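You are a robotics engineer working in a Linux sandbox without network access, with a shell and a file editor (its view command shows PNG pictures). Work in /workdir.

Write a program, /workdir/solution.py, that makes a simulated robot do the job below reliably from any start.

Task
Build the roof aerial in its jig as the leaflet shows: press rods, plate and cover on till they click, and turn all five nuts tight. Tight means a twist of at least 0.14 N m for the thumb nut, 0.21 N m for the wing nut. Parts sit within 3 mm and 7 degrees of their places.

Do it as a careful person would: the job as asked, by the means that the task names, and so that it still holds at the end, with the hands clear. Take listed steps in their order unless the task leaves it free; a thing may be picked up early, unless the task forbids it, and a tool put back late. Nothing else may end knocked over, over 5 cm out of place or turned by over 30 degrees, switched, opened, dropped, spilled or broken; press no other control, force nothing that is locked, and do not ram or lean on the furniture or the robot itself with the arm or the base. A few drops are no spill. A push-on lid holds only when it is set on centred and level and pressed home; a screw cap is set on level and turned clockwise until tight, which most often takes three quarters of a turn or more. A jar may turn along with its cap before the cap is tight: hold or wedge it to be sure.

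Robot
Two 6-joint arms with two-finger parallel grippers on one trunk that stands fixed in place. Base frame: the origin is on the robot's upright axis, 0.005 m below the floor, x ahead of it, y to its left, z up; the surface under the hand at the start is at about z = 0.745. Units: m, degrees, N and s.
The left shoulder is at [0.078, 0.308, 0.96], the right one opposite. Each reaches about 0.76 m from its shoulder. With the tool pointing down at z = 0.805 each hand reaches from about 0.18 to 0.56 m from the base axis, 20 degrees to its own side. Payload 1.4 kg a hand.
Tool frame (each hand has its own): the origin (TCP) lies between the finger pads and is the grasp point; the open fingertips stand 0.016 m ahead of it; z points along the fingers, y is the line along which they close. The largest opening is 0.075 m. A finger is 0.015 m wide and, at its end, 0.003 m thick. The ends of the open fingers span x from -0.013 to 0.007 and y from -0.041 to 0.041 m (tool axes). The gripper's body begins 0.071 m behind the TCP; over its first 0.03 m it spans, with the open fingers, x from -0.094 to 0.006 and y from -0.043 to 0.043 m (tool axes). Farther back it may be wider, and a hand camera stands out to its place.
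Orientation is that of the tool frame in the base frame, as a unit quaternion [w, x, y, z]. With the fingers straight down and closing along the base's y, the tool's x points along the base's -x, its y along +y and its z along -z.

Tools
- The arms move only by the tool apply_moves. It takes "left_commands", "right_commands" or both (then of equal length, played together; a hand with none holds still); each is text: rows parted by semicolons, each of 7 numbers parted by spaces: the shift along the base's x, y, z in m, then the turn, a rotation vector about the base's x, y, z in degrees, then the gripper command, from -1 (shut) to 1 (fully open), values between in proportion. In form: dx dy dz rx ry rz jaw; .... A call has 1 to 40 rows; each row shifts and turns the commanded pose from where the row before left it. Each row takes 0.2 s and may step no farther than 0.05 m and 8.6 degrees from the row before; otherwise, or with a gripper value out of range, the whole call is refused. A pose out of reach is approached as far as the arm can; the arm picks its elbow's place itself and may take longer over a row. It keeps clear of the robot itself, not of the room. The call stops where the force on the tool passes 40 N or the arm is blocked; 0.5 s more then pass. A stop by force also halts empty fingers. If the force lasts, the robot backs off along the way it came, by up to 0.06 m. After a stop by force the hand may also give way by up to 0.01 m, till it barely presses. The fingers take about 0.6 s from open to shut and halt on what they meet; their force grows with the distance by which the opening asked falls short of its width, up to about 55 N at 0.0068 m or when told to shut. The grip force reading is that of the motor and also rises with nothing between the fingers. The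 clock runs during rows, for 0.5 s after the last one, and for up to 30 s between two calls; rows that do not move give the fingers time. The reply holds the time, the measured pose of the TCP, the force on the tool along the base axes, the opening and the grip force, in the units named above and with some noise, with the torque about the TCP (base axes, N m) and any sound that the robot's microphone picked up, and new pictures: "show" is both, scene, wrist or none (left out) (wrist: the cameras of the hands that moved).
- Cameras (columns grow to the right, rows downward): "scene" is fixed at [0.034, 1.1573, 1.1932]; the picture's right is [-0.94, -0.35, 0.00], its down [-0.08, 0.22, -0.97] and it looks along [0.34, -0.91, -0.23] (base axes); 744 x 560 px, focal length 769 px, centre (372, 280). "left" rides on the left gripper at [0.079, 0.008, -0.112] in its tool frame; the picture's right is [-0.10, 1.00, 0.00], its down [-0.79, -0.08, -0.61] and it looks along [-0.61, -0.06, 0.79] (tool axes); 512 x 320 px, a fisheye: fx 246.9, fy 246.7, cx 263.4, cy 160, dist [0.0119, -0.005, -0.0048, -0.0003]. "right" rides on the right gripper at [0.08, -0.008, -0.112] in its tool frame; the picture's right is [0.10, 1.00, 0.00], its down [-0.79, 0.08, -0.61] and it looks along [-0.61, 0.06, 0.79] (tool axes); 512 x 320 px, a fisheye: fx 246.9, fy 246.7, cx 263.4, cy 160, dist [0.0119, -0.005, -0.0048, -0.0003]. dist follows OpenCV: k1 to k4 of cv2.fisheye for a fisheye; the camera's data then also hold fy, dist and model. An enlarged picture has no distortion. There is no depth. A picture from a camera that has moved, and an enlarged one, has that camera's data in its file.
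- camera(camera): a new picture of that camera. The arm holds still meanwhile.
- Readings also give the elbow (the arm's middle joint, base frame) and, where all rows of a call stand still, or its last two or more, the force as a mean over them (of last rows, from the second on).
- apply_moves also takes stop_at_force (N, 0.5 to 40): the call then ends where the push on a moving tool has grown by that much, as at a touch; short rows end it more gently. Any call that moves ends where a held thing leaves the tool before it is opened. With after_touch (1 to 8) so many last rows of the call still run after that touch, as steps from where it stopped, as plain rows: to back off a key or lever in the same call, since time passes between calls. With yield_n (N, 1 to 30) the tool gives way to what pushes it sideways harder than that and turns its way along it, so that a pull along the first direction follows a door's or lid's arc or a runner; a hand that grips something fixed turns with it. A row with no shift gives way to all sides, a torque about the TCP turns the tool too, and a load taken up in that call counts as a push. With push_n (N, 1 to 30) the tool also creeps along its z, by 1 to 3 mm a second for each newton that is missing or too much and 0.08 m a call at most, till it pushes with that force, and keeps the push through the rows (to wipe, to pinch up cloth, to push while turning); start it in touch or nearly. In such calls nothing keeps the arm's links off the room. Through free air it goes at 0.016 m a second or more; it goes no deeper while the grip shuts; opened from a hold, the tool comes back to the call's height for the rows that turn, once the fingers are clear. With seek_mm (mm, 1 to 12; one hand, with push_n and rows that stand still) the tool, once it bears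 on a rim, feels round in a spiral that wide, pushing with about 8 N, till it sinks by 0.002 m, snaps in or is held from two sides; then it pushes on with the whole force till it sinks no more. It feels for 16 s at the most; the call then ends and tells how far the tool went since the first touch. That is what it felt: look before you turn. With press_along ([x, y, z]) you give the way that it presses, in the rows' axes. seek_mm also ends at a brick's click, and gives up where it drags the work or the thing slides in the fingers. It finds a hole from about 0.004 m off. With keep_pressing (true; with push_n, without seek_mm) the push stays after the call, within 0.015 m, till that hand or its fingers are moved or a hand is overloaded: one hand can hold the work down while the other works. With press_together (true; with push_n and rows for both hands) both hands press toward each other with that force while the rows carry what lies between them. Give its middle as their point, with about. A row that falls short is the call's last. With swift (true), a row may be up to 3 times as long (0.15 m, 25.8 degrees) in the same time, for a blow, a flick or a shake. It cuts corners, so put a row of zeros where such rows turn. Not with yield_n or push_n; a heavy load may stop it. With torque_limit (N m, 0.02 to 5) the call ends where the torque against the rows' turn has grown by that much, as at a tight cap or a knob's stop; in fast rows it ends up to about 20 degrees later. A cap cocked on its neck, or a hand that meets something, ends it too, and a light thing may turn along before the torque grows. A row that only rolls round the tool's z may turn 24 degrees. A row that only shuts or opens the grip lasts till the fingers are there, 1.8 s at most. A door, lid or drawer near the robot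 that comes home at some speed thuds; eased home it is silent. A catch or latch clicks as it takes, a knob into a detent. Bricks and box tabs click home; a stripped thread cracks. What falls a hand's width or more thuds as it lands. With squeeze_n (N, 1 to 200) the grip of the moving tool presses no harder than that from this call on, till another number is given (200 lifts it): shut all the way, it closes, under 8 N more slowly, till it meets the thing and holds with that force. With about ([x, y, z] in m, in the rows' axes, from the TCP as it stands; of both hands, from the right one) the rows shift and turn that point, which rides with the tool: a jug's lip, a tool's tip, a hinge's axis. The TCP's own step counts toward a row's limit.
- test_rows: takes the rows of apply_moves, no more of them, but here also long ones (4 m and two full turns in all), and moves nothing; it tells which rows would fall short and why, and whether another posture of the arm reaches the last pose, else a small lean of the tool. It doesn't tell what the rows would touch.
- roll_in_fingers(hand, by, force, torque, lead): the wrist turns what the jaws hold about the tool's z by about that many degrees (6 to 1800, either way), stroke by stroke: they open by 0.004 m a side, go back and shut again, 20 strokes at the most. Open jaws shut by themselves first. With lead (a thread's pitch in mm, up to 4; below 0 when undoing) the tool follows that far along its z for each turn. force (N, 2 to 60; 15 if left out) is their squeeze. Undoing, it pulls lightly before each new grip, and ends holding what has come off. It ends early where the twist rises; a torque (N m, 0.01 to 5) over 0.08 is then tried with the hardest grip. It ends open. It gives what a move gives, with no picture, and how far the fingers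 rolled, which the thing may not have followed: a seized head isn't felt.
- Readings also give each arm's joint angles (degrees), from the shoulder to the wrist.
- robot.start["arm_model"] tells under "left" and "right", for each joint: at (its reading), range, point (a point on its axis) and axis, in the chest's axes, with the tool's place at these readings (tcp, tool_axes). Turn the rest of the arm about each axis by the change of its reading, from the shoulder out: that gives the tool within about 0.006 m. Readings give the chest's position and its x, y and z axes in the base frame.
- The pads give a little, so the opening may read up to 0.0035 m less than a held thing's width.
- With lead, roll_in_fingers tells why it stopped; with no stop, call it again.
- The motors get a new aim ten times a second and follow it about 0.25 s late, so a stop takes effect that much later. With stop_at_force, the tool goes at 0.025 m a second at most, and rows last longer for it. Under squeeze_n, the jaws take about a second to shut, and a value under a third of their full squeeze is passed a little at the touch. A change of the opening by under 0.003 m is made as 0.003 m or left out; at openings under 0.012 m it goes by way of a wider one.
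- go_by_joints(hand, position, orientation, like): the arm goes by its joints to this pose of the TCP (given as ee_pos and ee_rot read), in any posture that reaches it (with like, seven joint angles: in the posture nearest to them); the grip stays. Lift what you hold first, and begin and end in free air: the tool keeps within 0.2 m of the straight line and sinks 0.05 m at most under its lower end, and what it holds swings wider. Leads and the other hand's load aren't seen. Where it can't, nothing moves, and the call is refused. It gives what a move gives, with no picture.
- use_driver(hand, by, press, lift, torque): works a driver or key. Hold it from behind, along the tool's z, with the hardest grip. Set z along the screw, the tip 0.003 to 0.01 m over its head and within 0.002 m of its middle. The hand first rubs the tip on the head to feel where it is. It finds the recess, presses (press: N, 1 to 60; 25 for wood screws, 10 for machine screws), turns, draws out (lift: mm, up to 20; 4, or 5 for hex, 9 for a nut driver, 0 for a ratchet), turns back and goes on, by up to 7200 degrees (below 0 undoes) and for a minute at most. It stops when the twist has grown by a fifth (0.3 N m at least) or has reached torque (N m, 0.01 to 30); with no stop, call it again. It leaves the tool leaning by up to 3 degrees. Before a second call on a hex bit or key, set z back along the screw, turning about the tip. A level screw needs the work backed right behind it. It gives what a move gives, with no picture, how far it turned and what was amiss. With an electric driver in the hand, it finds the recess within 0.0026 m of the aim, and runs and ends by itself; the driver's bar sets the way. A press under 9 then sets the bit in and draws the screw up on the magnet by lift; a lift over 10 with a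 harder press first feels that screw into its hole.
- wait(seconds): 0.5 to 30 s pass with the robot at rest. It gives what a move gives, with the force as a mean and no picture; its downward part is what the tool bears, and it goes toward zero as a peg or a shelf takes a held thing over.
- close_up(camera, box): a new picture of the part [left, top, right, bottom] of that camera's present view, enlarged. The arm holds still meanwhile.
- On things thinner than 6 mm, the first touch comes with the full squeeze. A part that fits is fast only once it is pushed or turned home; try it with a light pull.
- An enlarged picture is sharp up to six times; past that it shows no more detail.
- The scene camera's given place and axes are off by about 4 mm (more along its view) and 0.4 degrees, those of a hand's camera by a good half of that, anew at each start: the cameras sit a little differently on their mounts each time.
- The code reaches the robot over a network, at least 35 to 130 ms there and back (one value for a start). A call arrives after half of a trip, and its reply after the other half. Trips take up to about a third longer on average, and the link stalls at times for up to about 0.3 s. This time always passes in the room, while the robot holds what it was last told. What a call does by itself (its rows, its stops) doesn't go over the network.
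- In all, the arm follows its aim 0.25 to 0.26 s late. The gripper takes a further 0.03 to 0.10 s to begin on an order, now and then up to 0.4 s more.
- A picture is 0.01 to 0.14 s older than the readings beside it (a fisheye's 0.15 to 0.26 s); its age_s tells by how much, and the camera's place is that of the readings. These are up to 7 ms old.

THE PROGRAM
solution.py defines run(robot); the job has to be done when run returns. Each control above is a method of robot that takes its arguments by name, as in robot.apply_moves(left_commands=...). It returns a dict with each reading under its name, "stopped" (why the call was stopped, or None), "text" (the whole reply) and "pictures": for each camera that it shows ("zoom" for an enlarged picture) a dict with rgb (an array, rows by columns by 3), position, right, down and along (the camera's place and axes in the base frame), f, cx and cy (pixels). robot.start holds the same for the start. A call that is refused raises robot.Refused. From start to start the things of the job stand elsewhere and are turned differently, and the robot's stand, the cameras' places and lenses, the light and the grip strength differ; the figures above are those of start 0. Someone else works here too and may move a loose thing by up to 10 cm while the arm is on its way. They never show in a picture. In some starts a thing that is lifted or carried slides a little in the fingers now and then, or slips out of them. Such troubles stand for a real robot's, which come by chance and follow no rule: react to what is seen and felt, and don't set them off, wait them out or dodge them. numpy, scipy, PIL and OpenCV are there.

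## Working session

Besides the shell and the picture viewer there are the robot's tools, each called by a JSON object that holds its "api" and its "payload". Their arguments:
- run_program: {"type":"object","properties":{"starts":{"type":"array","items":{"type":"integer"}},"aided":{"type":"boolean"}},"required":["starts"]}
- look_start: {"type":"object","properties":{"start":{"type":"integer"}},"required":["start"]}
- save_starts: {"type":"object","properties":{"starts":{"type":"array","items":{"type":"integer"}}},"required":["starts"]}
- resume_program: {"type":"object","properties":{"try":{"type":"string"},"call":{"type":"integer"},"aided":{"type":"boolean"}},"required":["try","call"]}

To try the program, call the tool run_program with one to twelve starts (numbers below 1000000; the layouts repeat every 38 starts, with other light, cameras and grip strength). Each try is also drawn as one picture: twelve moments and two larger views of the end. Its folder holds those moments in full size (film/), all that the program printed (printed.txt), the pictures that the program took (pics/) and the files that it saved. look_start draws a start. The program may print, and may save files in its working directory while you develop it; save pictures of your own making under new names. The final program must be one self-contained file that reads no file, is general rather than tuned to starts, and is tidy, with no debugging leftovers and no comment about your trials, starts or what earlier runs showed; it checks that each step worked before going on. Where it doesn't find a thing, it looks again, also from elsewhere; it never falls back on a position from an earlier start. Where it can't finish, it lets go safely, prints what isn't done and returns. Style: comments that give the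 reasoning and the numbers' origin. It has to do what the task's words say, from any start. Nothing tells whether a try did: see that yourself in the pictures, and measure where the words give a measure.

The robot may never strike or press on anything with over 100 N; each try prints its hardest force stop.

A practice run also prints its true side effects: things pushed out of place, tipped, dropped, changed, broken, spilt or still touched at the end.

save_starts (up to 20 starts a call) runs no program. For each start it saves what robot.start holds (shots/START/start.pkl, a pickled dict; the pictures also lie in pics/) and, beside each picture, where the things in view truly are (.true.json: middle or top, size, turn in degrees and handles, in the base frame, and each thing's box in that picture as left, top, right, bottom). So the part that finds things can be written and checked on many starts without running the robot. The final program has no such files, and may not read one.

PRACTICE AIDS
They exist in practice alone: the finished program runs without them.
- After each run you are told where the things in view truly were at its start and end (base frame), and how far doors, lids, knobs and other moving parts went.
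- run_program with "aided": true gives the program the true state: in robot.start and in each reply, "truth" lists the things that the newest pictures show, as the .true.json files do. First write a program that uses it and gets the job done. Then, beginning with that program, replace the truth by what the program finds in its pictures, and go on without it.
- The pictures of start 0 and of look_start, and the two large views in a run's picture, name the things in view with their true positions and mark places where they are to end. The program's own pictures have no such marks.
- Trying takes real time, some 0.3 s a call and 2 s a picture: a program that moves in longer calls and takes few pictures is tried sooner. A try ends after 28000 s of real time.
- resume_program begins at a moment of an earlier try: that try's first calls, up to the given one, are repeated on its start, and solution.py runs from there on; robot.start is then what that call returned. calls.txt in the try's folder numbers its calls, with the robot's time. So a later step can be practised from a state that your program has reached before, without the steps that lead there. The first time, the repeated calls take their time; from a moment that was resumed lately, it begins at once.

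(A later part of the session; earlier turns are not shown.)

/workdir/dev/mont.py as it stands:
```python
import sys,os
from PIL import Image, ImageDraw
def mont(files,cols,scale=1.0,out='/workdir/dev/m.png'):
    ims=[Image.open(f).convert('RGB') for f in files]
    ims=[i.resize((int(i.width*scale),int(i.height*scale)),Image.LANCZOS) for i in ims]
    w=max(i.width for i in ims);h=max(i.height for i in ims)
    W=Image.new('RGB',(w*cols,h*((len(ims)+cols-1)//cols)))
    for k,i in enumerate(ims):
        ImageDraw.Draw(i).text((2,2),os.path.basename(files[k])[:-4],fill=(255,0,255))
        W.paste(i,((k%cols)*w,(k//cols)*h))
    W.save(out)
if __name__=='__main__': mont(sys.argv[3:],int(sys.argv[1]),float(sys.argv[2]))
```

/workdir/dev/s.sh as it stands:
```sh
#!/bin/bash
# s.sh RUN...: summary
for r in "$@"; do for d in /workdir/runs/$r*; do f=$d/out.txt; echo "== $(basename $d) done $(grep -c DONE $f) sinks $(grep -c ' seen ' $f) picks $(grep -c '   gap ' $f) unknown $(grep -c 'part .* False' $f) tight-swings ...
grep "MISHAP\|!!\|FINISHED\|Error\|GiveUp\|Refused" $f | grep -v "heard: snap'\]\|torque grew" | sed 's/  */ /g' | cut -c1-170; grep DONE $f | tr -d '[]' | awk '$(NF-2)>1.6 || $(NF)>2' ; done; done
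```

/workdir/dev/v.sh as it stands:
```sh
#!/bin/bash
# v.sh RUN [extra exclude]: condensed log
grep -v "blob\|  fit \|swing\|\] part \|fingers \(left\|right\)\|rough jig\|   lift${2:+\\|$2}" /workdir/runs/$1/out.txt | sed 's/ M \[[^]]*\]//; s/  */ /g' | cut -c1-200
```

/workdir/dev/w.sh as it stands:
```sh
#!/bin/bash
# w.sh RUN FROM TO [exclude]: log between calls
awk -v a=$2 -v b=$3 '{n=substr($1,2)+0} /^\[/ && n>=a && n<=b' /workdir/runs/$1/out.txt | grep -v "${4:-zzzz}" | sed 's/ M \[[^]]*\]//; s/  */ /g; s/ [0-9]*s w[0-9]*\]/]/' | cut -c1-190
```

{"api": "run_program", "payload": {"starts": [0,8,18,6], "aided": true}}

```text
start 0: the program ran to its end; ended at 857 s after 826 calls; force stops 0; side effects: none; picture: runs/042_start0/film.png
truly, at the start (base frame, m): dipole loop middle [0.465, -0.477, 0.773], turned -94.0 degrees; balun board middle [0.637, 0.095, 0.774], turned -4.0 degrees; reflector grid middle [0.459, -0.556, 0.815], turned 86.0 degrees; nylon washer middle [0.397, -0.285, 0.769], turned -94.0 degrees; mast saddle middle [0.553, -0.355, 0.764], turned -94.0 degrees; mast strap middle [0.615, -0.359, 0.775], turned -94.0 degrees; short director rod middle [0.429, 0.285, 0.77], turned -94.0 degrees; short director rod middle [0.72, 0.142, 0.765], turned -36.0 degrees; medium director rod middle [0.424, 0.209, 0.77], turned -94.0 degrees; medium director rod middle [0.596, 0.236, 0.77], turned -94.0 degrees; medium director rod middle [0.518, 0.317, 0.765], turned -93.0 degrees; long director rod middle [0.427, 0.247, 0.77], turned -94.0 degrees; long director rod middle [0.599, 0.274, 0.77], turned -94.0 degrees; terminal plate middle [0.363, 0.14, 0.774], turned -92.0 degrees; thumb nut middle [0.505, -0.167, 0.765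], turned -77.0 degrees; thumb nut middle [0.413, -0.052, 0.765], turned -108.0 degrees
truly, at the end (base frame, m): dipole loop middle [0.465, -0.477, 0.773], turned -94.0 degrees; balun board middle [0.337, -0.245, 0.764], turned -4.0 degrees; reflector grid middle [0.459, -0.556, 0.815], turned 86.0 degrees; nylon washer middle [0.397, -0.285, 0.769], turned -94.0 degrees; mast saddle middle [0.553, -0.355, 0.764], turned -94.0 degrees; mast strap middle [0.615, -0.359, 0.775], turned -94.0 degrees; short director rod middle [0.505, 0.143, 0.804], turned -94.0 degrees; short director rod middle [0.502, 0.105, 0.804], turned 86.0 degrees; medium director rod middle [0.424, 0.209, 0.77], turned -94.0 degrees; medium director rod middle [0.596, 0.236, 0.77], turned -94.0 degrees; medium director rod middle [0.518, 0.317, 0.765], turned -93.0 degrees; long director rod middle [0.373, 0.023, 0.77], turned 146.0 degrees; long director rod middle [0.5, 0.067, 0.804], turned -94.0 degrees; terminal plate middle [0.363, 0.14, 0.774], turned -92.0 degrees; thumb nut middle [0.505, -0.167, 0.765], turned -77.0 degrees; thumb nut middle [0.386, -0.388, 0.765], turned 74.0 degrees
At the short rod: it has slipped from the fingers.
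At the short rod: it has fallen.
At the medium rod: it hasn't clicked.
At the medium rod: it hasn't clicked.
At the medium rod: it hasn't clicked.
At the medium rod: it hasn't clicked.
At the medium rod: it hasn't clicked.
At the medium rod: it hasn't clicked.
At the medium rod: it hasn't clicked.
At the medium rod: it hasn't clicked.
At the medium rod: it hasn't clicked.
At the medium rod: it hasn't clicked.

start 8: the program ran to its end; ended at 1445 s after 1177 calls; force stops 0; side effects: none; picture: runs/042_start8/film.png
truly, at the start (base frame, m): dipole loop middle [0.483, -0.442, 0.763], turned -96.0 degrees; balun board middle [0.683, 0.121, 0.764], turned -6.0 degrees; reflector grid middle [0.474, -0.52, 0.805], turned 84.0 degrees; nylon washer middle [0.425, -0.247, 0.759], turned -96.0 degrees; mast saddle middle [0.577, -0.325, 0.754], turned -96.0 degrees; mast strap middle [0.639, -0.332, 0.766], turned -96.0 degrees; short director rod middle [0.484, 0.321, 0.76], turned -96.0 degrees; short director rod middle [0.645, 0.226, 0.76], turned -96.0 degrees; medium director rod middle [0.476, 0.245, 0.76], turned -96.0 degrees; medium director rod middle [0.649, 0.264, 0.76], turned -96.0 degrees; medium director rod middle [0.489, 0.359, 0.76], turned -96.0 degrees; long director rod middle [0.48, 0.283, 0.76], turned -96.0 degrees; long director rod middle [0.653, 0.302, 0.76], turned -96.0 degrees; terminal plate middle [0.411, 0.177, 0.764], turned 143.0 degrees; thumb nut middle [0.362, -0.043, 0.755], turned -98.0 degrees; thumb nut middle [0.502, -0.081, 0.755], turned 18.0 degrees
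truly, at the end (base frame, m): dipole loop middle [0.519, -0.129, 0.803], turned -97.0 degrees; reflector grid middle [0.507, -0.224, 0.837], turned -97.0 degrees; nylon washer middle [0.505, -0.244, 0.799], turned -172.0 degrees; mast saddle middle [0.495, -0.33, 0.8], turned 83.0 degrees; mast strap middle [0.495, -0.33, 0.816], turned -96.0 degrees; short director rod middle [0.553, 0.174, 0.795], turned -97.0 degrees; short director rod middle [0.549, 0.137, 0.795], turned -97.0 degrees; medium director rod middle [0.54, 0.061, 0.795], turned -97.0 degrees; medium director rod middle [0.536, 0.023, 0.795], turned -95.0 degrees; medium director rod middle [0.545, 0.099, 0.795], turned -97.0 degrees; long director rod middle [0.532, -0.014, 0.795], turned -97.0 degrees; long director rod middle [0.527, -0.052, 0.795], turned -97.0 degrees; terminal plate middle [0.521, -0.108, 0.799], turned 84.0 degrees; terminal cover middle [0.521, -0.108, 0.814], turned 84.0 degrees; wing nut middle [0.499, -0.297, 0.825], turned 158.0 degrees; wing nut middle [0.492, -0.364, 0.825], turned -47.0 degrees
At the short rod: the fingers missed it.
At the short rod: it has slipped from the fingers.
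At the short rod: it has fallen.
At the medium rod: it doesn't go on.
At the thumb nut: the fingers missed the nut.
At the wing nut: it has slipped from the fingers.
At the wing nut: it has fallen.

start 18: the program ran to its end; ended at 762 s after 617 calls; force stops 0; side effects: none; picture: runs/042_start18/film.png
truly, at the start (base frame, m): dipole loop middle [0.498, -0.328, 0.767], turned -94.0 degrees; balun board middle [0.672, 0.244, 0.768], turned -4.0 degrees; reflector grid middle [0.493, -0.407, 0.809], turned 86.0 degrees; nylon washer middle [0.431, -0.136, 0.763], turned -94.0 degrees; mast saddle middle [0.33, -0.202, 0.758], turned -100.0 degrees; mast strap middle [0.648, -0.211, 0.77], turned -94.0 degrees; short director rod middle [0.464, 0.434, 0.764], turned -94.0 degrees; short director rod middle [0.629, 0.347, 0.764], turned -94.0 degrees; medium director rod middle [0.459, 0.358, 0.764], turned -94.0 degrees; medium director rod middle [0.631, 0.385, 0.764], turned -94.0 degrees; medium director rod middle [0.467, 0.472, 0.764], turned -94.0 degrees; long director rod middle [0.496, 0.513, 0.75], turned 86.0 degrees; long director rod middle [0.709, 0.481, 0.759], turned 103.0 degrees; terminal plate middle [0.424, 0.277, 0.768], turned -106.0 degrees; thumb nut middle [0.659, 0.059, 0.759], turned -46.0 degrees; thumb nut middle [0.667, 0.133, 0.759], turned -131.0 degrees
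truly, at the end (base frame, m): dipole loop middle [0.498, -0.328, 0.767], turned -94.0 degrees; balun board middle [0.398, 0.183, 0.758], turned 86.0 degrees; reflector grid middle [0.493, -0.407, 0.809], turned 86.0 degrees; nylon washer middle [0.431, -0.136, 0.763], turned -94.0 degrees; mast saddle middle [0.33, -0.202, 0.758], turned -100.0 degrees; mast strap middle [0.648, -0.211, 0.77], turned -94.0 degrees; short director rod middle [0.539, 0.292, 0.799], turned -94.0 degrees; short director rod middle [0.537, 0.254, 0.799], turned -94.0 degrees; medium director rod middle [0.534, 0.216, 0.799], turned -94.0 degrees; medium director rod middle [0.529, 0.14, 0.799], turned -94.0 degrees; medium director rod middle [0.532, 0.178, 0.799], turned -94.0 degrees; long director rod middle [0.496, 0.513, 0.75], turned 86.0 degrees; long director rod middle [0.709, 0.481, 0.759], turned 103.0 degrees; terminal plate middle [0.425, 0.277, 0.768], turned -106.0 degrees; thumb nut middle [0.674, 0.057, 0.759], turned -116.0 degrees; thumb nut middle [0.503, 0.405, 0.759], turned -160.0 degrees
At the medium rod: it has moved.
At the medium rod: the fingers missed it.
At the medium rod: it lies otherwise than it seemed.
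At the long rod: it has moved.
At the long rod: it has moved.
At the long rod: it has moved.
At the long rod: it has moved.
At the long rod: the fingers missed it.
At the long rod: it has moved.
At the long rod: it has moved.
At the long rod: it has moved.
At the long rod: it has moved.
At the long rod: the fingers missed it.
At the long rod: it has moved.
At the long rod: it has moved.

start 6: the program ran to its end; ended at 1262 s after 924 calls; force stops 0; side effects: none; picture: runs/042_start6/film.png
truly, at the start (base frame, m): dipole loop middle [0.559, -0.42, 0.758], turned -85.0 degrees; balun board middle [0.644, 0.172, 0.759], turned 5.0 degrees; reflector grid middle [0.565, -0.498, 0.8], turned 95.0 degrees; nylon washer middle [0.463, -0.24, 0.754], turned -85.0 degrees; mast saddle middle [0.628, -0.286, 0.749], turned -85.0 degrees; mast strap middle [0.689, -0.281, 0.761], turned -85.0 degrees; short director rod middle [0.41, 0.328, 0.755], turned -85.0 degrees; short director rod middle [0.586, 0.267, 0.755], turned -85.0 degrees; medium director rod middle [0.37, 0.215, 0.75], turned -112.0 degrees; medium director rod middle [0.724, 0.239, 0.75], turned -58.0 degrees; medium director rod middle [0.379, 0.415, 0.74], turned -85.0 degrees; long director rod middle [0.413, 0.291, 0.755], turned -85.0 degrees; long director rod middle [0.62, 0.371, 0.75], turned 91.0 degrees; terminal plate middle [0.4, 0.112, 0.759], turned -176.0 degrees; thumb nut middle [0.45, -0.045, 0.75], turned -67.0 degrees; thumb nut middle [0.374, -0.124, 0.75], turned 84.0 degrees
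truly, at the end (base frame, m): dipole loop middle [0.531, -0.106, 0.798], turned -86.0 degrees; balun board middle [0.53, -0.084, 0.804], turned 94.0 degrees; reflector grid middle [0.565, -0.498, 0.8], turned 95.0 degrees; nylon washer middle [0.463, -0.24, 0.754], turned -85.0 degrees; mast saddle middle [0.628, -0.286, 0.749], turned -85.0 degrees; mast strap middle [0.689, -0.281, 0.761], turned -85.0 degrees; short director rod middle [0.506, 0.199, 0.79], turned -85.0 degrees; short director rod middle [0.509, 0.161, 0.79], turned -85.0 degrees; medium director rod middle [0.512, 0.123, 0.79], turned -85.0 degrees; medium director rod middle [0.519, 0.047, 0.79], turned 95.0 degrees; medium director rod middle [0.516, 0.085, 0.79], turned 95.0 degrees; long director rod middle [0.522, 0.009, 0.79], turned -85.0 degrees; long director rod middle [0.525, -0.029, 0.79], turned 95.0 degrees; terminal plate middle [0.53, -0.084, 0.794], turned 95.0 degrees; thumb nut middle [0.551, -0.083, 0.811], turned 16.0 degrees; thumb nut middle [0.509, -0.086, 0.811], turned 165.0 degrees
At the short rod: it lies otherwise than it seemed.
At the medium rod: the fingers missed it.
At the medium rod: the fingers missed it.
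At the medium rod: the fingers missed it.
At the medium rod: the fingers missed it.
At the medium rod: the fingers missed it.
At the medium rod: the fingers missed it.
At the medium rod: it lies otherwise than it seemed.
At the medium rod: it lies otherwise than it seemed.
At the medium rod: it lies otherwise than it seemed.
At the medium rod: it lies otherwise than it seemed.
At the medium rod: the fingers missed it.
At the medium rod: it lies otherwise than it seemed.
At the thumb nut: the fingers missed the nut.
```

```bash
cd /workdir/dev; ./s.sh 042 | grep -v "hasn't\|has moved\|missed it"; grep "\] part" ../runs/042_start0/out.txt | cut -c18-110 | grep "rod\|thumb"; ./v.sh 042_start0 "settle\|sink\|seen\| end \|aim " | head -60
```

```text
== 042_start0 done 2 sinks 17 picks 14 unknown 1 tight-swings 0
[328 329s w502] !! apply_moves ['stopped in row 7 (left hand): the held thing left the tool; the commanded pose is now the measured one']
[328 329s w502] MISHAP it has slipped from the fingers
[329 330s w503] MISHAP it has fallen
 if time.time()>DEV.limit or os.path.exists('/workdir/STOP'): raise RuntimeError('time limit')
RuntimeError: time limit
== 042_start18 done 5 sinks 15 picks 10 unknown 0 tight-swings 0
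[321 405s w625] MISHAP it lies otherwise than it seemed
 raise GiveUp(f"the {step.kind} went wrong again and again")
<run_path>.GiveUp: the long rod went wrong again and again
== 042_start6 done 12 sinks 25 picks 29 unknown 0 tight-swings 0
[133 156s w253] MISHAP it lies otherwise than it seemed
[244 337s w491] MISHAP it lies otherwise than it seemed
[327 473s w664] MISHAP it lies otherwise than it seemed
[329 484s w680] MISHAP it lies otherwise than it seemed
[331 495s w694] MISHAP it lies otherwise than it seemed
[420 619s w873] MISHAP it lies otherwise than it seemed
[846 1153s w1645] MISHAP the fingers missed the nut
 raise GiveUp("no grip reaches the " + step.kind)
<run_path>.GiveUp: no grip reaches the cover
== 042_start8 done 20 sinks 48 picks 31 unknown 0 tight-swings 1
[104 125s w198] !! apply_moves ['stopped in row 7 (left hand): the held thing left the tool; the commanded pose is now the measured one']
[104 125s w198] MISHAP it has slipped from the fingers
[105 126s w199] MISHAP it has fallen
[423 482s w836] MISHAP it doesn't go on
[772 915s w1495] MISHAP the fingers missed the nut
[986 1184s w2171] !! apply_moves ['heard: thud', 'stopped in row 5 (right hand): the held thing left the tool; the commanded pose is now the measured one']
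[986 1184s w2171] MISHAP it has slipped from the fingers
[987 1185s w2172] MISHAP it has fallen
[1177 1445s w2694] FINISHED
art short rod (array([-84.5, 416.8,  13. ]), 'z0 -0.1 tilt 1 yaw -180')
art short rod (array([211.7, 292.6,   8. ]), 'z0 -0.0 tilt 90 yaw -118')
art medium rod (array([  2. , 454.6,   8. ]), 'z0 -0.1 tilt 90 yaw -176')
art medium rod (array([ 83.6, 415.9,  13. ]), 'z0 -0.2 tilt 1 yaw -178')
art medium rod (array([ 83.6, 377.6,  13. ]), 'z0 -0.1 tilt 1 yaw -180')
art long rod False
art long rod (array([-84.6, 378.3,  13. ]), 'z0 -0.1 tilt 1 yaw -180')
art thumb nut (array([ 19. , -29.3,   8. ]), 'z0 -0.0 tilt 0 yaw 91')
art thumb nut (array([-80.5,  80.4,   8. ]), 'z0 -0.0 tilt 0 yaw 89')
[251 220s w352] STEP 0 short rod
[251 220s w352] plan medium rod 2.1 left final [ 83.5 377.5 0. ] -> [ 0. 127.6 36. ] up 1 0 w 16.0 tip [-0. -2.8 15.2] lean 30 30
[251 220s w352] plan long rod 3.09 left final [-84.5 378.1 0. ] -> [ 0. 51.6 36. ] up 1 0 w 16.0 tip [-0. -2.8 15.2] lean 30 30
[251 220s w354] plan long rod 2.43 left via [-84.5 378.1 0. ] -> [-125. 152. 0.] up 1 0 w 16.0 tip [-0. 0. 14.5] lean 1 0
[257 229s w361] gap 15.1 16.0 54.8
[265 238s w378] down [ 0.6 -1.4 1.1 -0.2 -0.3 0.1] F [2.1, 0.0, 1.7] gap 15.0
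[268 242s w381] plan long rod 1.4 right final [-124.5 151. 0. ] -> [ 0. 51.6 36. ] up 0 0 w 16.0 tip [-0. 1. 14.6] lean 10 10
[268 242s w381] plan plate 2.19 right final [-143.4 268.8 0. ] -> [ 0. -4.1 36. ] up 1 0 w 50.0 tip [-0. -1.4 13.2] lean 19 20
[268 242s w382] plan balun NONE [132.3 240. 9.5 0.2 0.3 0.3]
[268 242s w384] plan balun 6.38 left via [132.3 240. 9.5] -> [-145. -118. 0.] up 0 0 w 19.99 tip [ 3.6 -4.2 9.4] lean 42 42
[276 254s w394] gap 17.7 19.99 54.9
[283 264s w405] down [ 0.2 0.4 0.5 0.1 -0. -0. ] F [0.2, -2.4, 0.4] gap 17.7
[286 267s w408] plan balun 1.31 right final [-143.4 -117.2 -0. ] -> [ 0. -4.1 56. ] up 0 0 w 11.4 tip [0. 0. 5.8] lean 0 0
[286 267s w408] plan short rod 1.37 left final [-84.6 416.9 0. ] -> [ 0. 279.6 36. ] up 1 0 w 16.0 tip [-0. -1. 14.6] lean 10 10
[286 267s w413] plan short rod 14.07 left via [200.5 298.5 8. ] -> [-126.3 108.5 8. ] up 90 90 w 7.97 tip [-1.4 46.9 20.7] lean 41 41
[291 281s w423] gap 15.1 16.0 55.4
[314 305s w469] !! apply_moves ['heard: snap']
[314 305s w469] pressed 19 ['snap'] [-3. -1.5 -4.3] [-0.7, 0.5, 16.0]
[318 310s w475] DONE short rod [0.3 1.5 0.6]
[318 310s w475] STEP 1 short rod
[318 310s w484] plan short rod 13.87 left via [200.5 298.7 8. ] -> [-126.3 108.5 8. ] up 90 90 w 7.97 tip [-1.4 46.9 20.7] lean 41 41
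[327 327s w499] gap 6.3 7.97 55.1
[328 329s w502] !! apply_moves ['stopped in row 7 (left hand): the held thing left the tool; the commanded pose is now the measured one']
[328 329s w502] MISHAP it has slipped from the fingers
[329 330s w503] MISHAP it has fallen
[334 333s w512] plan short rod 9.95 left via [202.8 294.7 8. ] -> [-131.5 453.3 8. ] up 90 90 w 27.6 tip [-1. 0. 7.1] lean 50 50
[339 344s w519] gap 26.6 27.6 55.5
[347 354s w535] down [ 0.3 0.4 1.2 -0.1 0.1 0.1] F [-0.1, 0.9, -0.1] gap 26.6
[350 357s w540] plan short rod 5.41 left via [-131.5 453.2 8. ] -> [-125. 442. 1.7] up 90 12 w 7.88 tip [ -4.4 -26. 18.7] lean 10 68
[358 368s w557] gap 6.7 7.88 55.2
[366 378s w571] down [ 0.7 0. 0.9 -0.2 -0.1 0.1] F [0.5, 0.1, -1.0] gap 6.7
[369 381s w575] plan short rod 1.55 left final [-124.4 441.4 0.1] -> [ 0. 241.6 36. ] up 0 0 w 16.0 tip [-0. -1. 14.6] lean 10 10
[377 391s w582] gap 15.1 16.0 55.0
[402 418s w627] !! apply_moves ['heard: snap']
[402 418s w627] pressed 16 ['snap'] [-1.2 0.6 -3.8] [1.3, -0.4, 13.7]
[406 422s w634] DONE short rod [1. 1.7 0.4]
[406 422s w634] STEP 2 medium rod
[406 422s w635] plan thumb nut 1.59 right final [-80.5 80.5 0. ] -> [-21. -4.1 65. ] up 0 0 w 22.34 tip [ 0.9 -0.5 8.7] lean 20 20
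[406 422s w635] plan thumb nut 2.11 right via [-80.5 80.5 0. ] -> [ -85. -258. 0.] up 0 0 w 22.34 tip [0. 0. 8.5] lean 0 0
[416 438s w646] gap 20.1 22.34 55.0
[424 448s w666] down [ 0.9 -0.2 0.9 0.1 -0.2 -0. ] F [0.7, -0.9, 2.7] gap 20.1
[427 451s w669] plan thumb nut 1.08 right final [ -84.3 -258.6 0. ] -> [-21. -4.1 65. ] up 0 0 w 22.34 tip [0. 0. 8.5] lean 0 0
[427 451s w671] plan medium rod 6.14 left via [ 1. 467.5 8.1] -> [-35. 422. 1.7] up 90 12 w 7.88 tip [-4.4 51. 18.7] lean 10 68
[427 451s w671] plan medium rod 1.9 left final [ 84.5 416.2 -0. ] -> [ 0. 203.6 36. ] up 1 0 w 16.0 tip [-0. -1.9 14.8] lean 20 20
[427 451s w671] plan medium rod 1.91 left final [ 84.6 377.4 0. ] -> [ 0. 203.6 36. ] up 1 0 w 16.0 tip [-0. -1.9 14.8] lean 20 20
[434 463s w680] gap 15.1 16.0 54.7
[475 505s w768] pressed 37 [] [ -8.2 4.1 -11.9] [-0.2, -0.1, 32.3]
[479 510s w778] MISHAP it hasn't clicked
[494 522s w812] pressed 37 [] [ -7.9 3.2 -10.7] [0.3, -0.7, 31.4]
[498 527s w822] MISHAP it hasn't clicked
[498 527s w822] plan medium rod 2.03 left final [ 0.3 203. 33.7] -> [ 0. 203.6 36. ] up 0 0 w 16.0 tip [-0. -1.9 14.8] lean 20 20
[503 532s w830] gap 15.0 16.0 55.1
[535 563s w895] pressed 37 [] [ -6.4 2.3 -11.1] [0.7, 0.2, 30.0]
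[539 568s w905] MISHAP it hasn't clicked
[555 582s w945] pressed 37 [] [ -8.2 3.4 -11.1] [-1.9, 0.2, 33.3]
[559 586s w955] MISHAP it hasn't clicked
[559 586s w955] plan medium rod 2.01 left final [ -0.4 203.4 34.1] -> [ 0. 203.6 36. ] up 0 0 w 16.0 tip [-0. -1.9 14.8] lean 20 20
[564 592s w962] gap 15.1 16.0 54.8
[608 637s w1060] pressed 37 [] [ -6.9 4.1 -11.8] [0.5, -0.2, 30.8]
[612 642s w1072] MISHAP it hasn't clicked
```

```bash
cd /workdir/dev; grep "blob.*rod" ../runs/042_start0/out.txt | sed 's/  */ /g' | cut -c1-170 | head -24; grep "fit.*medium rod" ../runs/042_start0/out.txt | head -5| sed 's/  */ /g'; cat src/60_sight.py | sed -n '12,125p'; python mont.py 4 0.8 $(ls ../runs/042_start0/f*B[67]*rod.jpg | head -7) $(ls ../runs/042_start0/f*_mediumrod.jpg | head -1)
```

```text
[18 25s w38] blob 10 [-88. 80.] 0 None [('short rod', 0.22, 337), ('medium rod', 0.22, 301, 42, 0), ('long rod', 0.17, 340)]
[26 36s w60] blob 16 [ -8. 286.] 0 None [('short rod', 0.29, 215, 47, 57), ('long rod', 0.28, 271), ('medium rod', 0.28, 221)]
[34 43s w78] blob 22 [180. 85.] 123 None [('strap', 0.58, 439, 98, 0), ('wing nut', 0.52, 178), ('medium rod', 0.51, 315)]
[38 49s w85] blob 24 [216. 290.] 0 None [('short rod', 0.77, 339, 94, 0), ('medium rod', 0.5, 349), ('long rod', 0.46, 352)]
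[39 49s w89] blob 25 [ 96. 376.] 0 None [('medium rod', 0.77, 254, 100, 0), ('long rod', 0.72, 255), ('short rod', 0.51, 264)]
[40 49s w92] blob 26 [ 69. 451.] 0 None [('medium rod', 0.68, 257, 94, 43), ('short rod', 0.62, 281), ('long rod', 0.6, 287)]
[48 56s w101] blob 32 [-66. 419.] 0 None [('long rod', 0.33, 247), ('medium rod', 0.32, 209, 48, 19), ('short rod', 0.3, 330)]
[49 56s w103] blob 33 [-20. 418.] 0 None [('medium rod', 0.78, 336, 100, 0), ('short rod', 0.52, 330), ('long rod', 0.5, 337)]
[50 56s w105] blob 34 [-74. 338.] 0 None [('short rod', 0.52, 196, 100, 97), ('long rod', 0.5, 199)]
[51 56s w107] blob 35 [-11. 339.] 0 None [('long rod', 0.4, 268, 49, 0), ('short rod', 0.36, 321)]
[52 56s w109] blob 36 [-70. 378.] 0 None [('long rod', 0.49, 164, 98, 0), ('short rod', 0.45, 248)]
[53 56s w112] blob 37 [-44. 335.] 37 None [('long rod', 0.55, 121, 99, 0), ('short rod', 0.43, 154), ('wing nut', 0.33, 192)]
[54 56s w115] blob 38 [-36. 375.] 37 None [('short rod', 0.42, 285, 76, 40), ('long rod', 0.41, 258), ('wing nut', 0.35, 193)]
[55 56s w117] blob 39 [-42. 416.] 27 None [('wing nut', 0.31, 194, 78, 0), ('short rod', 0.25, 286), ('strap', 0.23, 320)]
[59 67s w122] blob 41 [-76. 418.] 0 None [('short rod', 0.78, 304, 100, 0), ('long rod', 0.77, 310), ('medium rod', 0.5, 306)]
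[60 67s w125] blob 42 [-79. 339.] 0 None [('long rod', 0.77, 310, 99, 0), ('medium rod', 0.77, 306), ('short rod', 0.47, 301)]
[61 67s w127] blob 43 [-144. 339.] 0 None [('long rod', 0.34, 311, 53, 3)]
[62 67s w128] blob 44 [ -9. 339.] 0 None [('long rod', 0.19, 217, 28, 0)]
[63 67s w131] blob 45 [-80. 339.] 74 None [('long rod', 0.46, 310, 95, 92), ('wing nut', 0.38, 188), ('reflector', 0.37, 623)]
[77 82s w148] blob 53 [ 144. -172.] 0 None [('long rod', 0.33, 264, 53, 20)]
[84 88s w158] blob 58 [ 140. -215.] 0 None [('long rod', 0.29, 324, 47, 49)]
[90 94s w169] blob 62 [ 75. -342.] 0 None [('long rod', 0.45, 210, 56, 5)]
[91 94s w171] blob 63 [ 72. -342.] 53 None [('long rod', 0.43, 202, 56, 5), ('thumb nut', 0.29, 148)]
[92 94s w173] blob 64 [ 85. -332.] 53 None [('long rod', 0.41, 252, 52, 7), ('thumb nut', 0.2, 151)]
[431 459s w677] fit 202 l medium rod sc 0.65 len 254 d [ 2.2 -0.8 -0.3] [-0.5 0. -1.7] sur 4.14
[436 465s w682] fit 203 l medium rod held sc 0.69 len 176 d [0.6 0. 0.8] [-1. -0.1 -0. ] sur 1.25
[438 468s w686] fit 206 l medium rod held sc 0.68 len 176 d [-0.3 -0.1 0.4] [ 0.2 0.1 -0.1] sur 0.77
[440 469s w688] fit 209 l medium rod held sc 0.67 len 176 d [-0.1 0. 0.1] [0.1 0.1 0. ] sur 0.27
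[451 481s w711] fit 212 l medium rod held sc 0.66 len 176 d [-0.1 0.1 0.1] [0.1 0.1 0.1] sur 0.43
    def __init__(self, picture, shape, T, spread, in_sight):
        self.picture, self.shape, self.in_sight = picture, shape, in_sight
        self.guess, self.T, self.spread = T, T, spread
        self.stiffness = np.linalg.inv(spread)
        self.score = self.length = 0.0

    def edges(self, border=3, rough=False):
        points, tangents, weights = self.shape.outline(inv(self.T)[:3, 3])
        keep = np.flatnonzero(self.picture.shows(at(self.T, points), border))
        if not rough:
            keep = keep[self.in_sight(at(self.T, points[keep]))]
        self.length, self.share = weights[keep].sum(), weights[keep].sum() / weights.sum()
        return points[keep], tangents[keep], weights[keep]

    def strain(self):
        away = as_six(inv(self.guess) @ self.T)
        return away @ self.stiffness @ away

    def shifted(self, count=1, rough=False):
        """Copies slid to where the edges match best within the spread, the best first."""
        points, tangents, weights = self.edges(-20, rough)
        if self.length < 8:
            return []
        uv, normals, _ = self.picture.trace(self.T, points, tangents)
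        middle = np.average(points, 0, weights)
        _, ways, slopes = self.picture.trace(self.T, np.array([middle] * 2), self.T[:2, :3])
        slope = np.linalg.solve(ways, slopes)
        scatter = slope @ self.spread @ slope.T
        far = min(3 * np.sqrt(np.linalg.eigvalsh(scatter)[1]) + 4, 200)
        size = np.sqrt(np.var(uv, 0).sum())
        step = 2 if size < 30 and far < 70 else 4 if size < 90 or far < 50 else 8
        reach = int(far / step) + 1
        scores = self.picture.shift_scores(uv, normals, weights / (self.length + 5), step, reach)
        moves = (np.indices(scores.shape)[::-1].transpose(1, 2, 0) - reach) * step
        scores = scores - 0.005 * ((moves @ np.linalg.inv(scatter + 4 * np.eye(2))) * moves).sum(2)
        peaks = np.argwhere(scores >= cv2.dilate(scores, np.ones((5, 5))))
        copies = []
        for peak in sorted(map(tuple, peaks), key=lambda p: -scores[p])[:count]:
            other = copy.copy(self)
            other.T = self.T @ nudge(self.spread @ slope.T @ np.linalg.solve(scatter, moves[peak]))
            other.score, other.blur = scores[peak], step
            copies.append(other)
        return copies

    def refine(self):
        blur = 1.5 * self.blur
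        while True:
            points, tangents, weights = self.edges()
            if self.length < 8:
                self.score = 0.0
                return self
            uv, normals, slopes = self.picture.trace(self.T, points, tangents)
            offsets, clear = self.picture.edges_near(uv, normals, int(3 * blur + 2))
            away, step = as_six(inv(self.guess) @ self.T), np.zeros(6)
            for _ in range(6):
                # Each sample is drawn to the edges near it, the more the clearer and nearer.
                misses = offsets - (slopes @ step)[:, None]
                pull = clear * np.exp(-0.5 * (misses / blur) ** 2)
                total = pull.sum(1) + 1e-9
                found = weights * total / (total + 0.15)
                # Errors along an edge go together, so 10 mm of it count as one reading.
                trust = found / blur ** 2 / 10
                self.information = slopes.T @ (slopes * trust[:, None])
                self.pull = slopes.T @ (trust * (pull * misses).sum(1) / total)
                step += np.linalg.solve(self.information + self.stiffness,
                                        self.pull - self.stiffness @ (away + step))
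            self.T = self.T @ nudge(step)
            self.score = found.sum() / (self.length + 5)
            if blur < 1.3:
                return self
            blur = max(blur * 0.6, 1.2)

    def best(self):
        """The best fit from several starts, also turned about the least known axis."""
        variances, axes = np.linalg.eigh(self.spread[3:, 3:])
        sigma = np.sqrt(variances[2])
        way = self.spread[:, 3:] @ axes[:, 2] / variances[2]
        # A step of turn moves the shape's rim by about ten pixels.
        radius = min(self.shape.radius * self.picture.f[0] / norm(self.T[:3, 3]), 300)
        step = 10 / radius / RAD
        count = min(round(2.5 * sigma / step), 30)
        starts = []
        for k in range(-count, count + 1):
            self.T = self.guess @ nudge(way * k * step)
            starts += self.shifted(2)
        starts.sort(key=lambda fit: 0.004 * fit.strain() - fit.score)
        fits = [fit.refine() for fit in starts[:3]]
        return max(fits, key=lambda fit: fit.score - 0.004 * fit.strain(), default=self)

    def reading(self):
        """The pose by the picture alone, and its covariance."""
        noise = np.linalg.inv(self.information + np.diag(about(50, 50) ** -2.0))
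        T = self.T @ nudge((noise @ self.pull).clip(-3, 3))
        # The models are true to 0.1 mm or so, which tells most on a small thing's distance.
        eye = inv(self.T)[:3, 3] - self.shape.middle
        depth = eye * 0.1 / min(self.shape.radius, 60)
        noise += covariance(about(0.1, 0.15 / min(self.shape.radius, 60) / RAD))
        noise[:3, :3] += np.outer(depth, depth)
        return T, noise
```

View /workdir/dev/m.png

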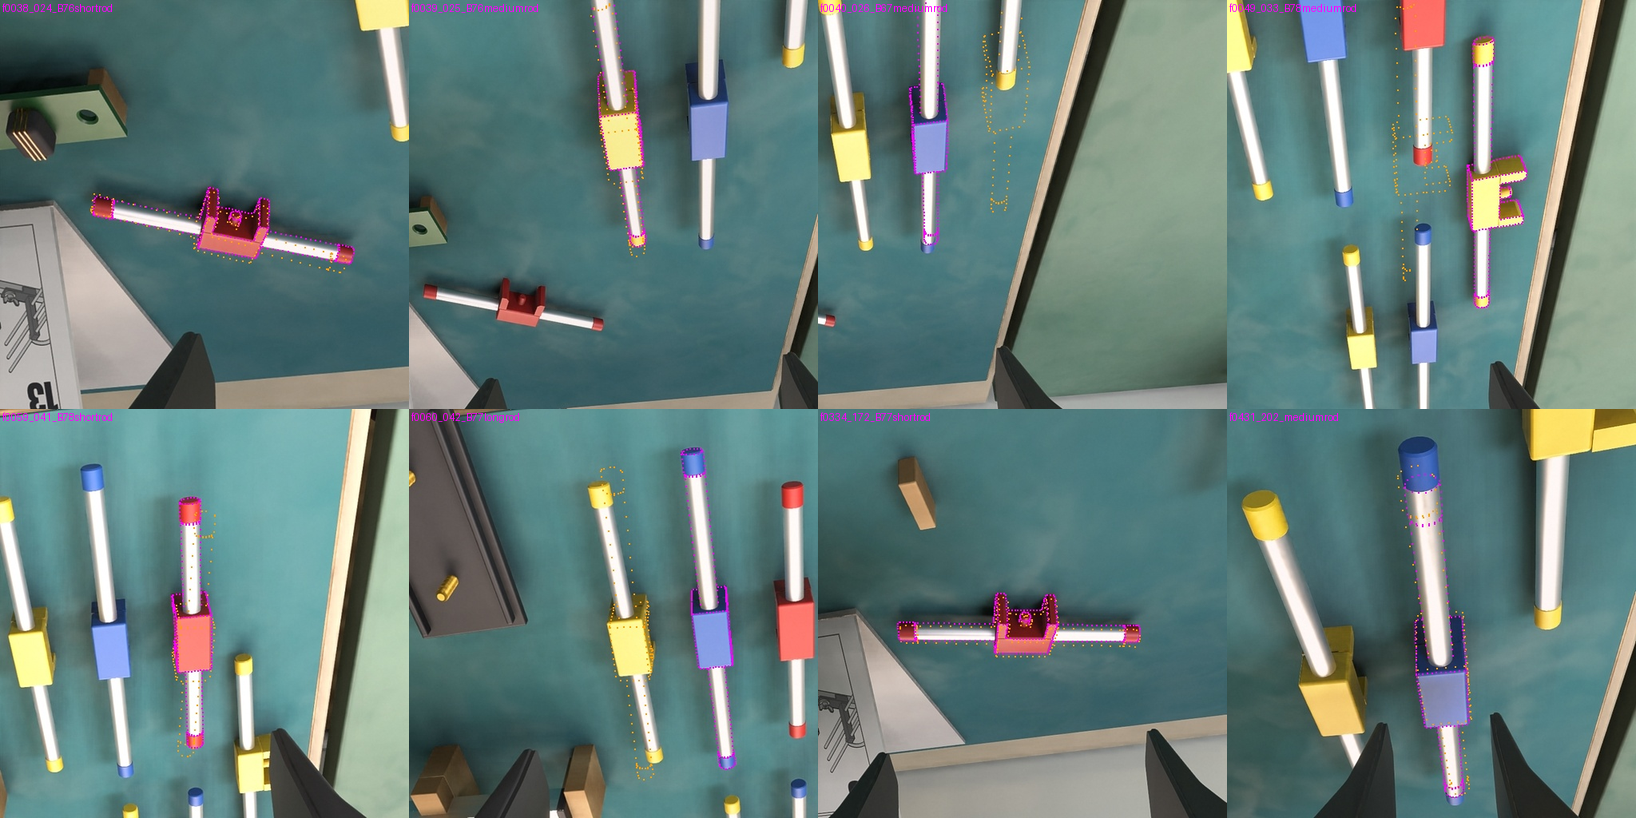

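```bash
cd /workdir/dev; ./w.sh 042_start18 470 560 "swing\|jig sc\|aim " | grep -A100 "STEP 5" | head -48; python mont.py 4 0.8 $(ls ../runs/042_start18/f0[45]*longrod.jpg | head -8)
```

```text
(no output)
```

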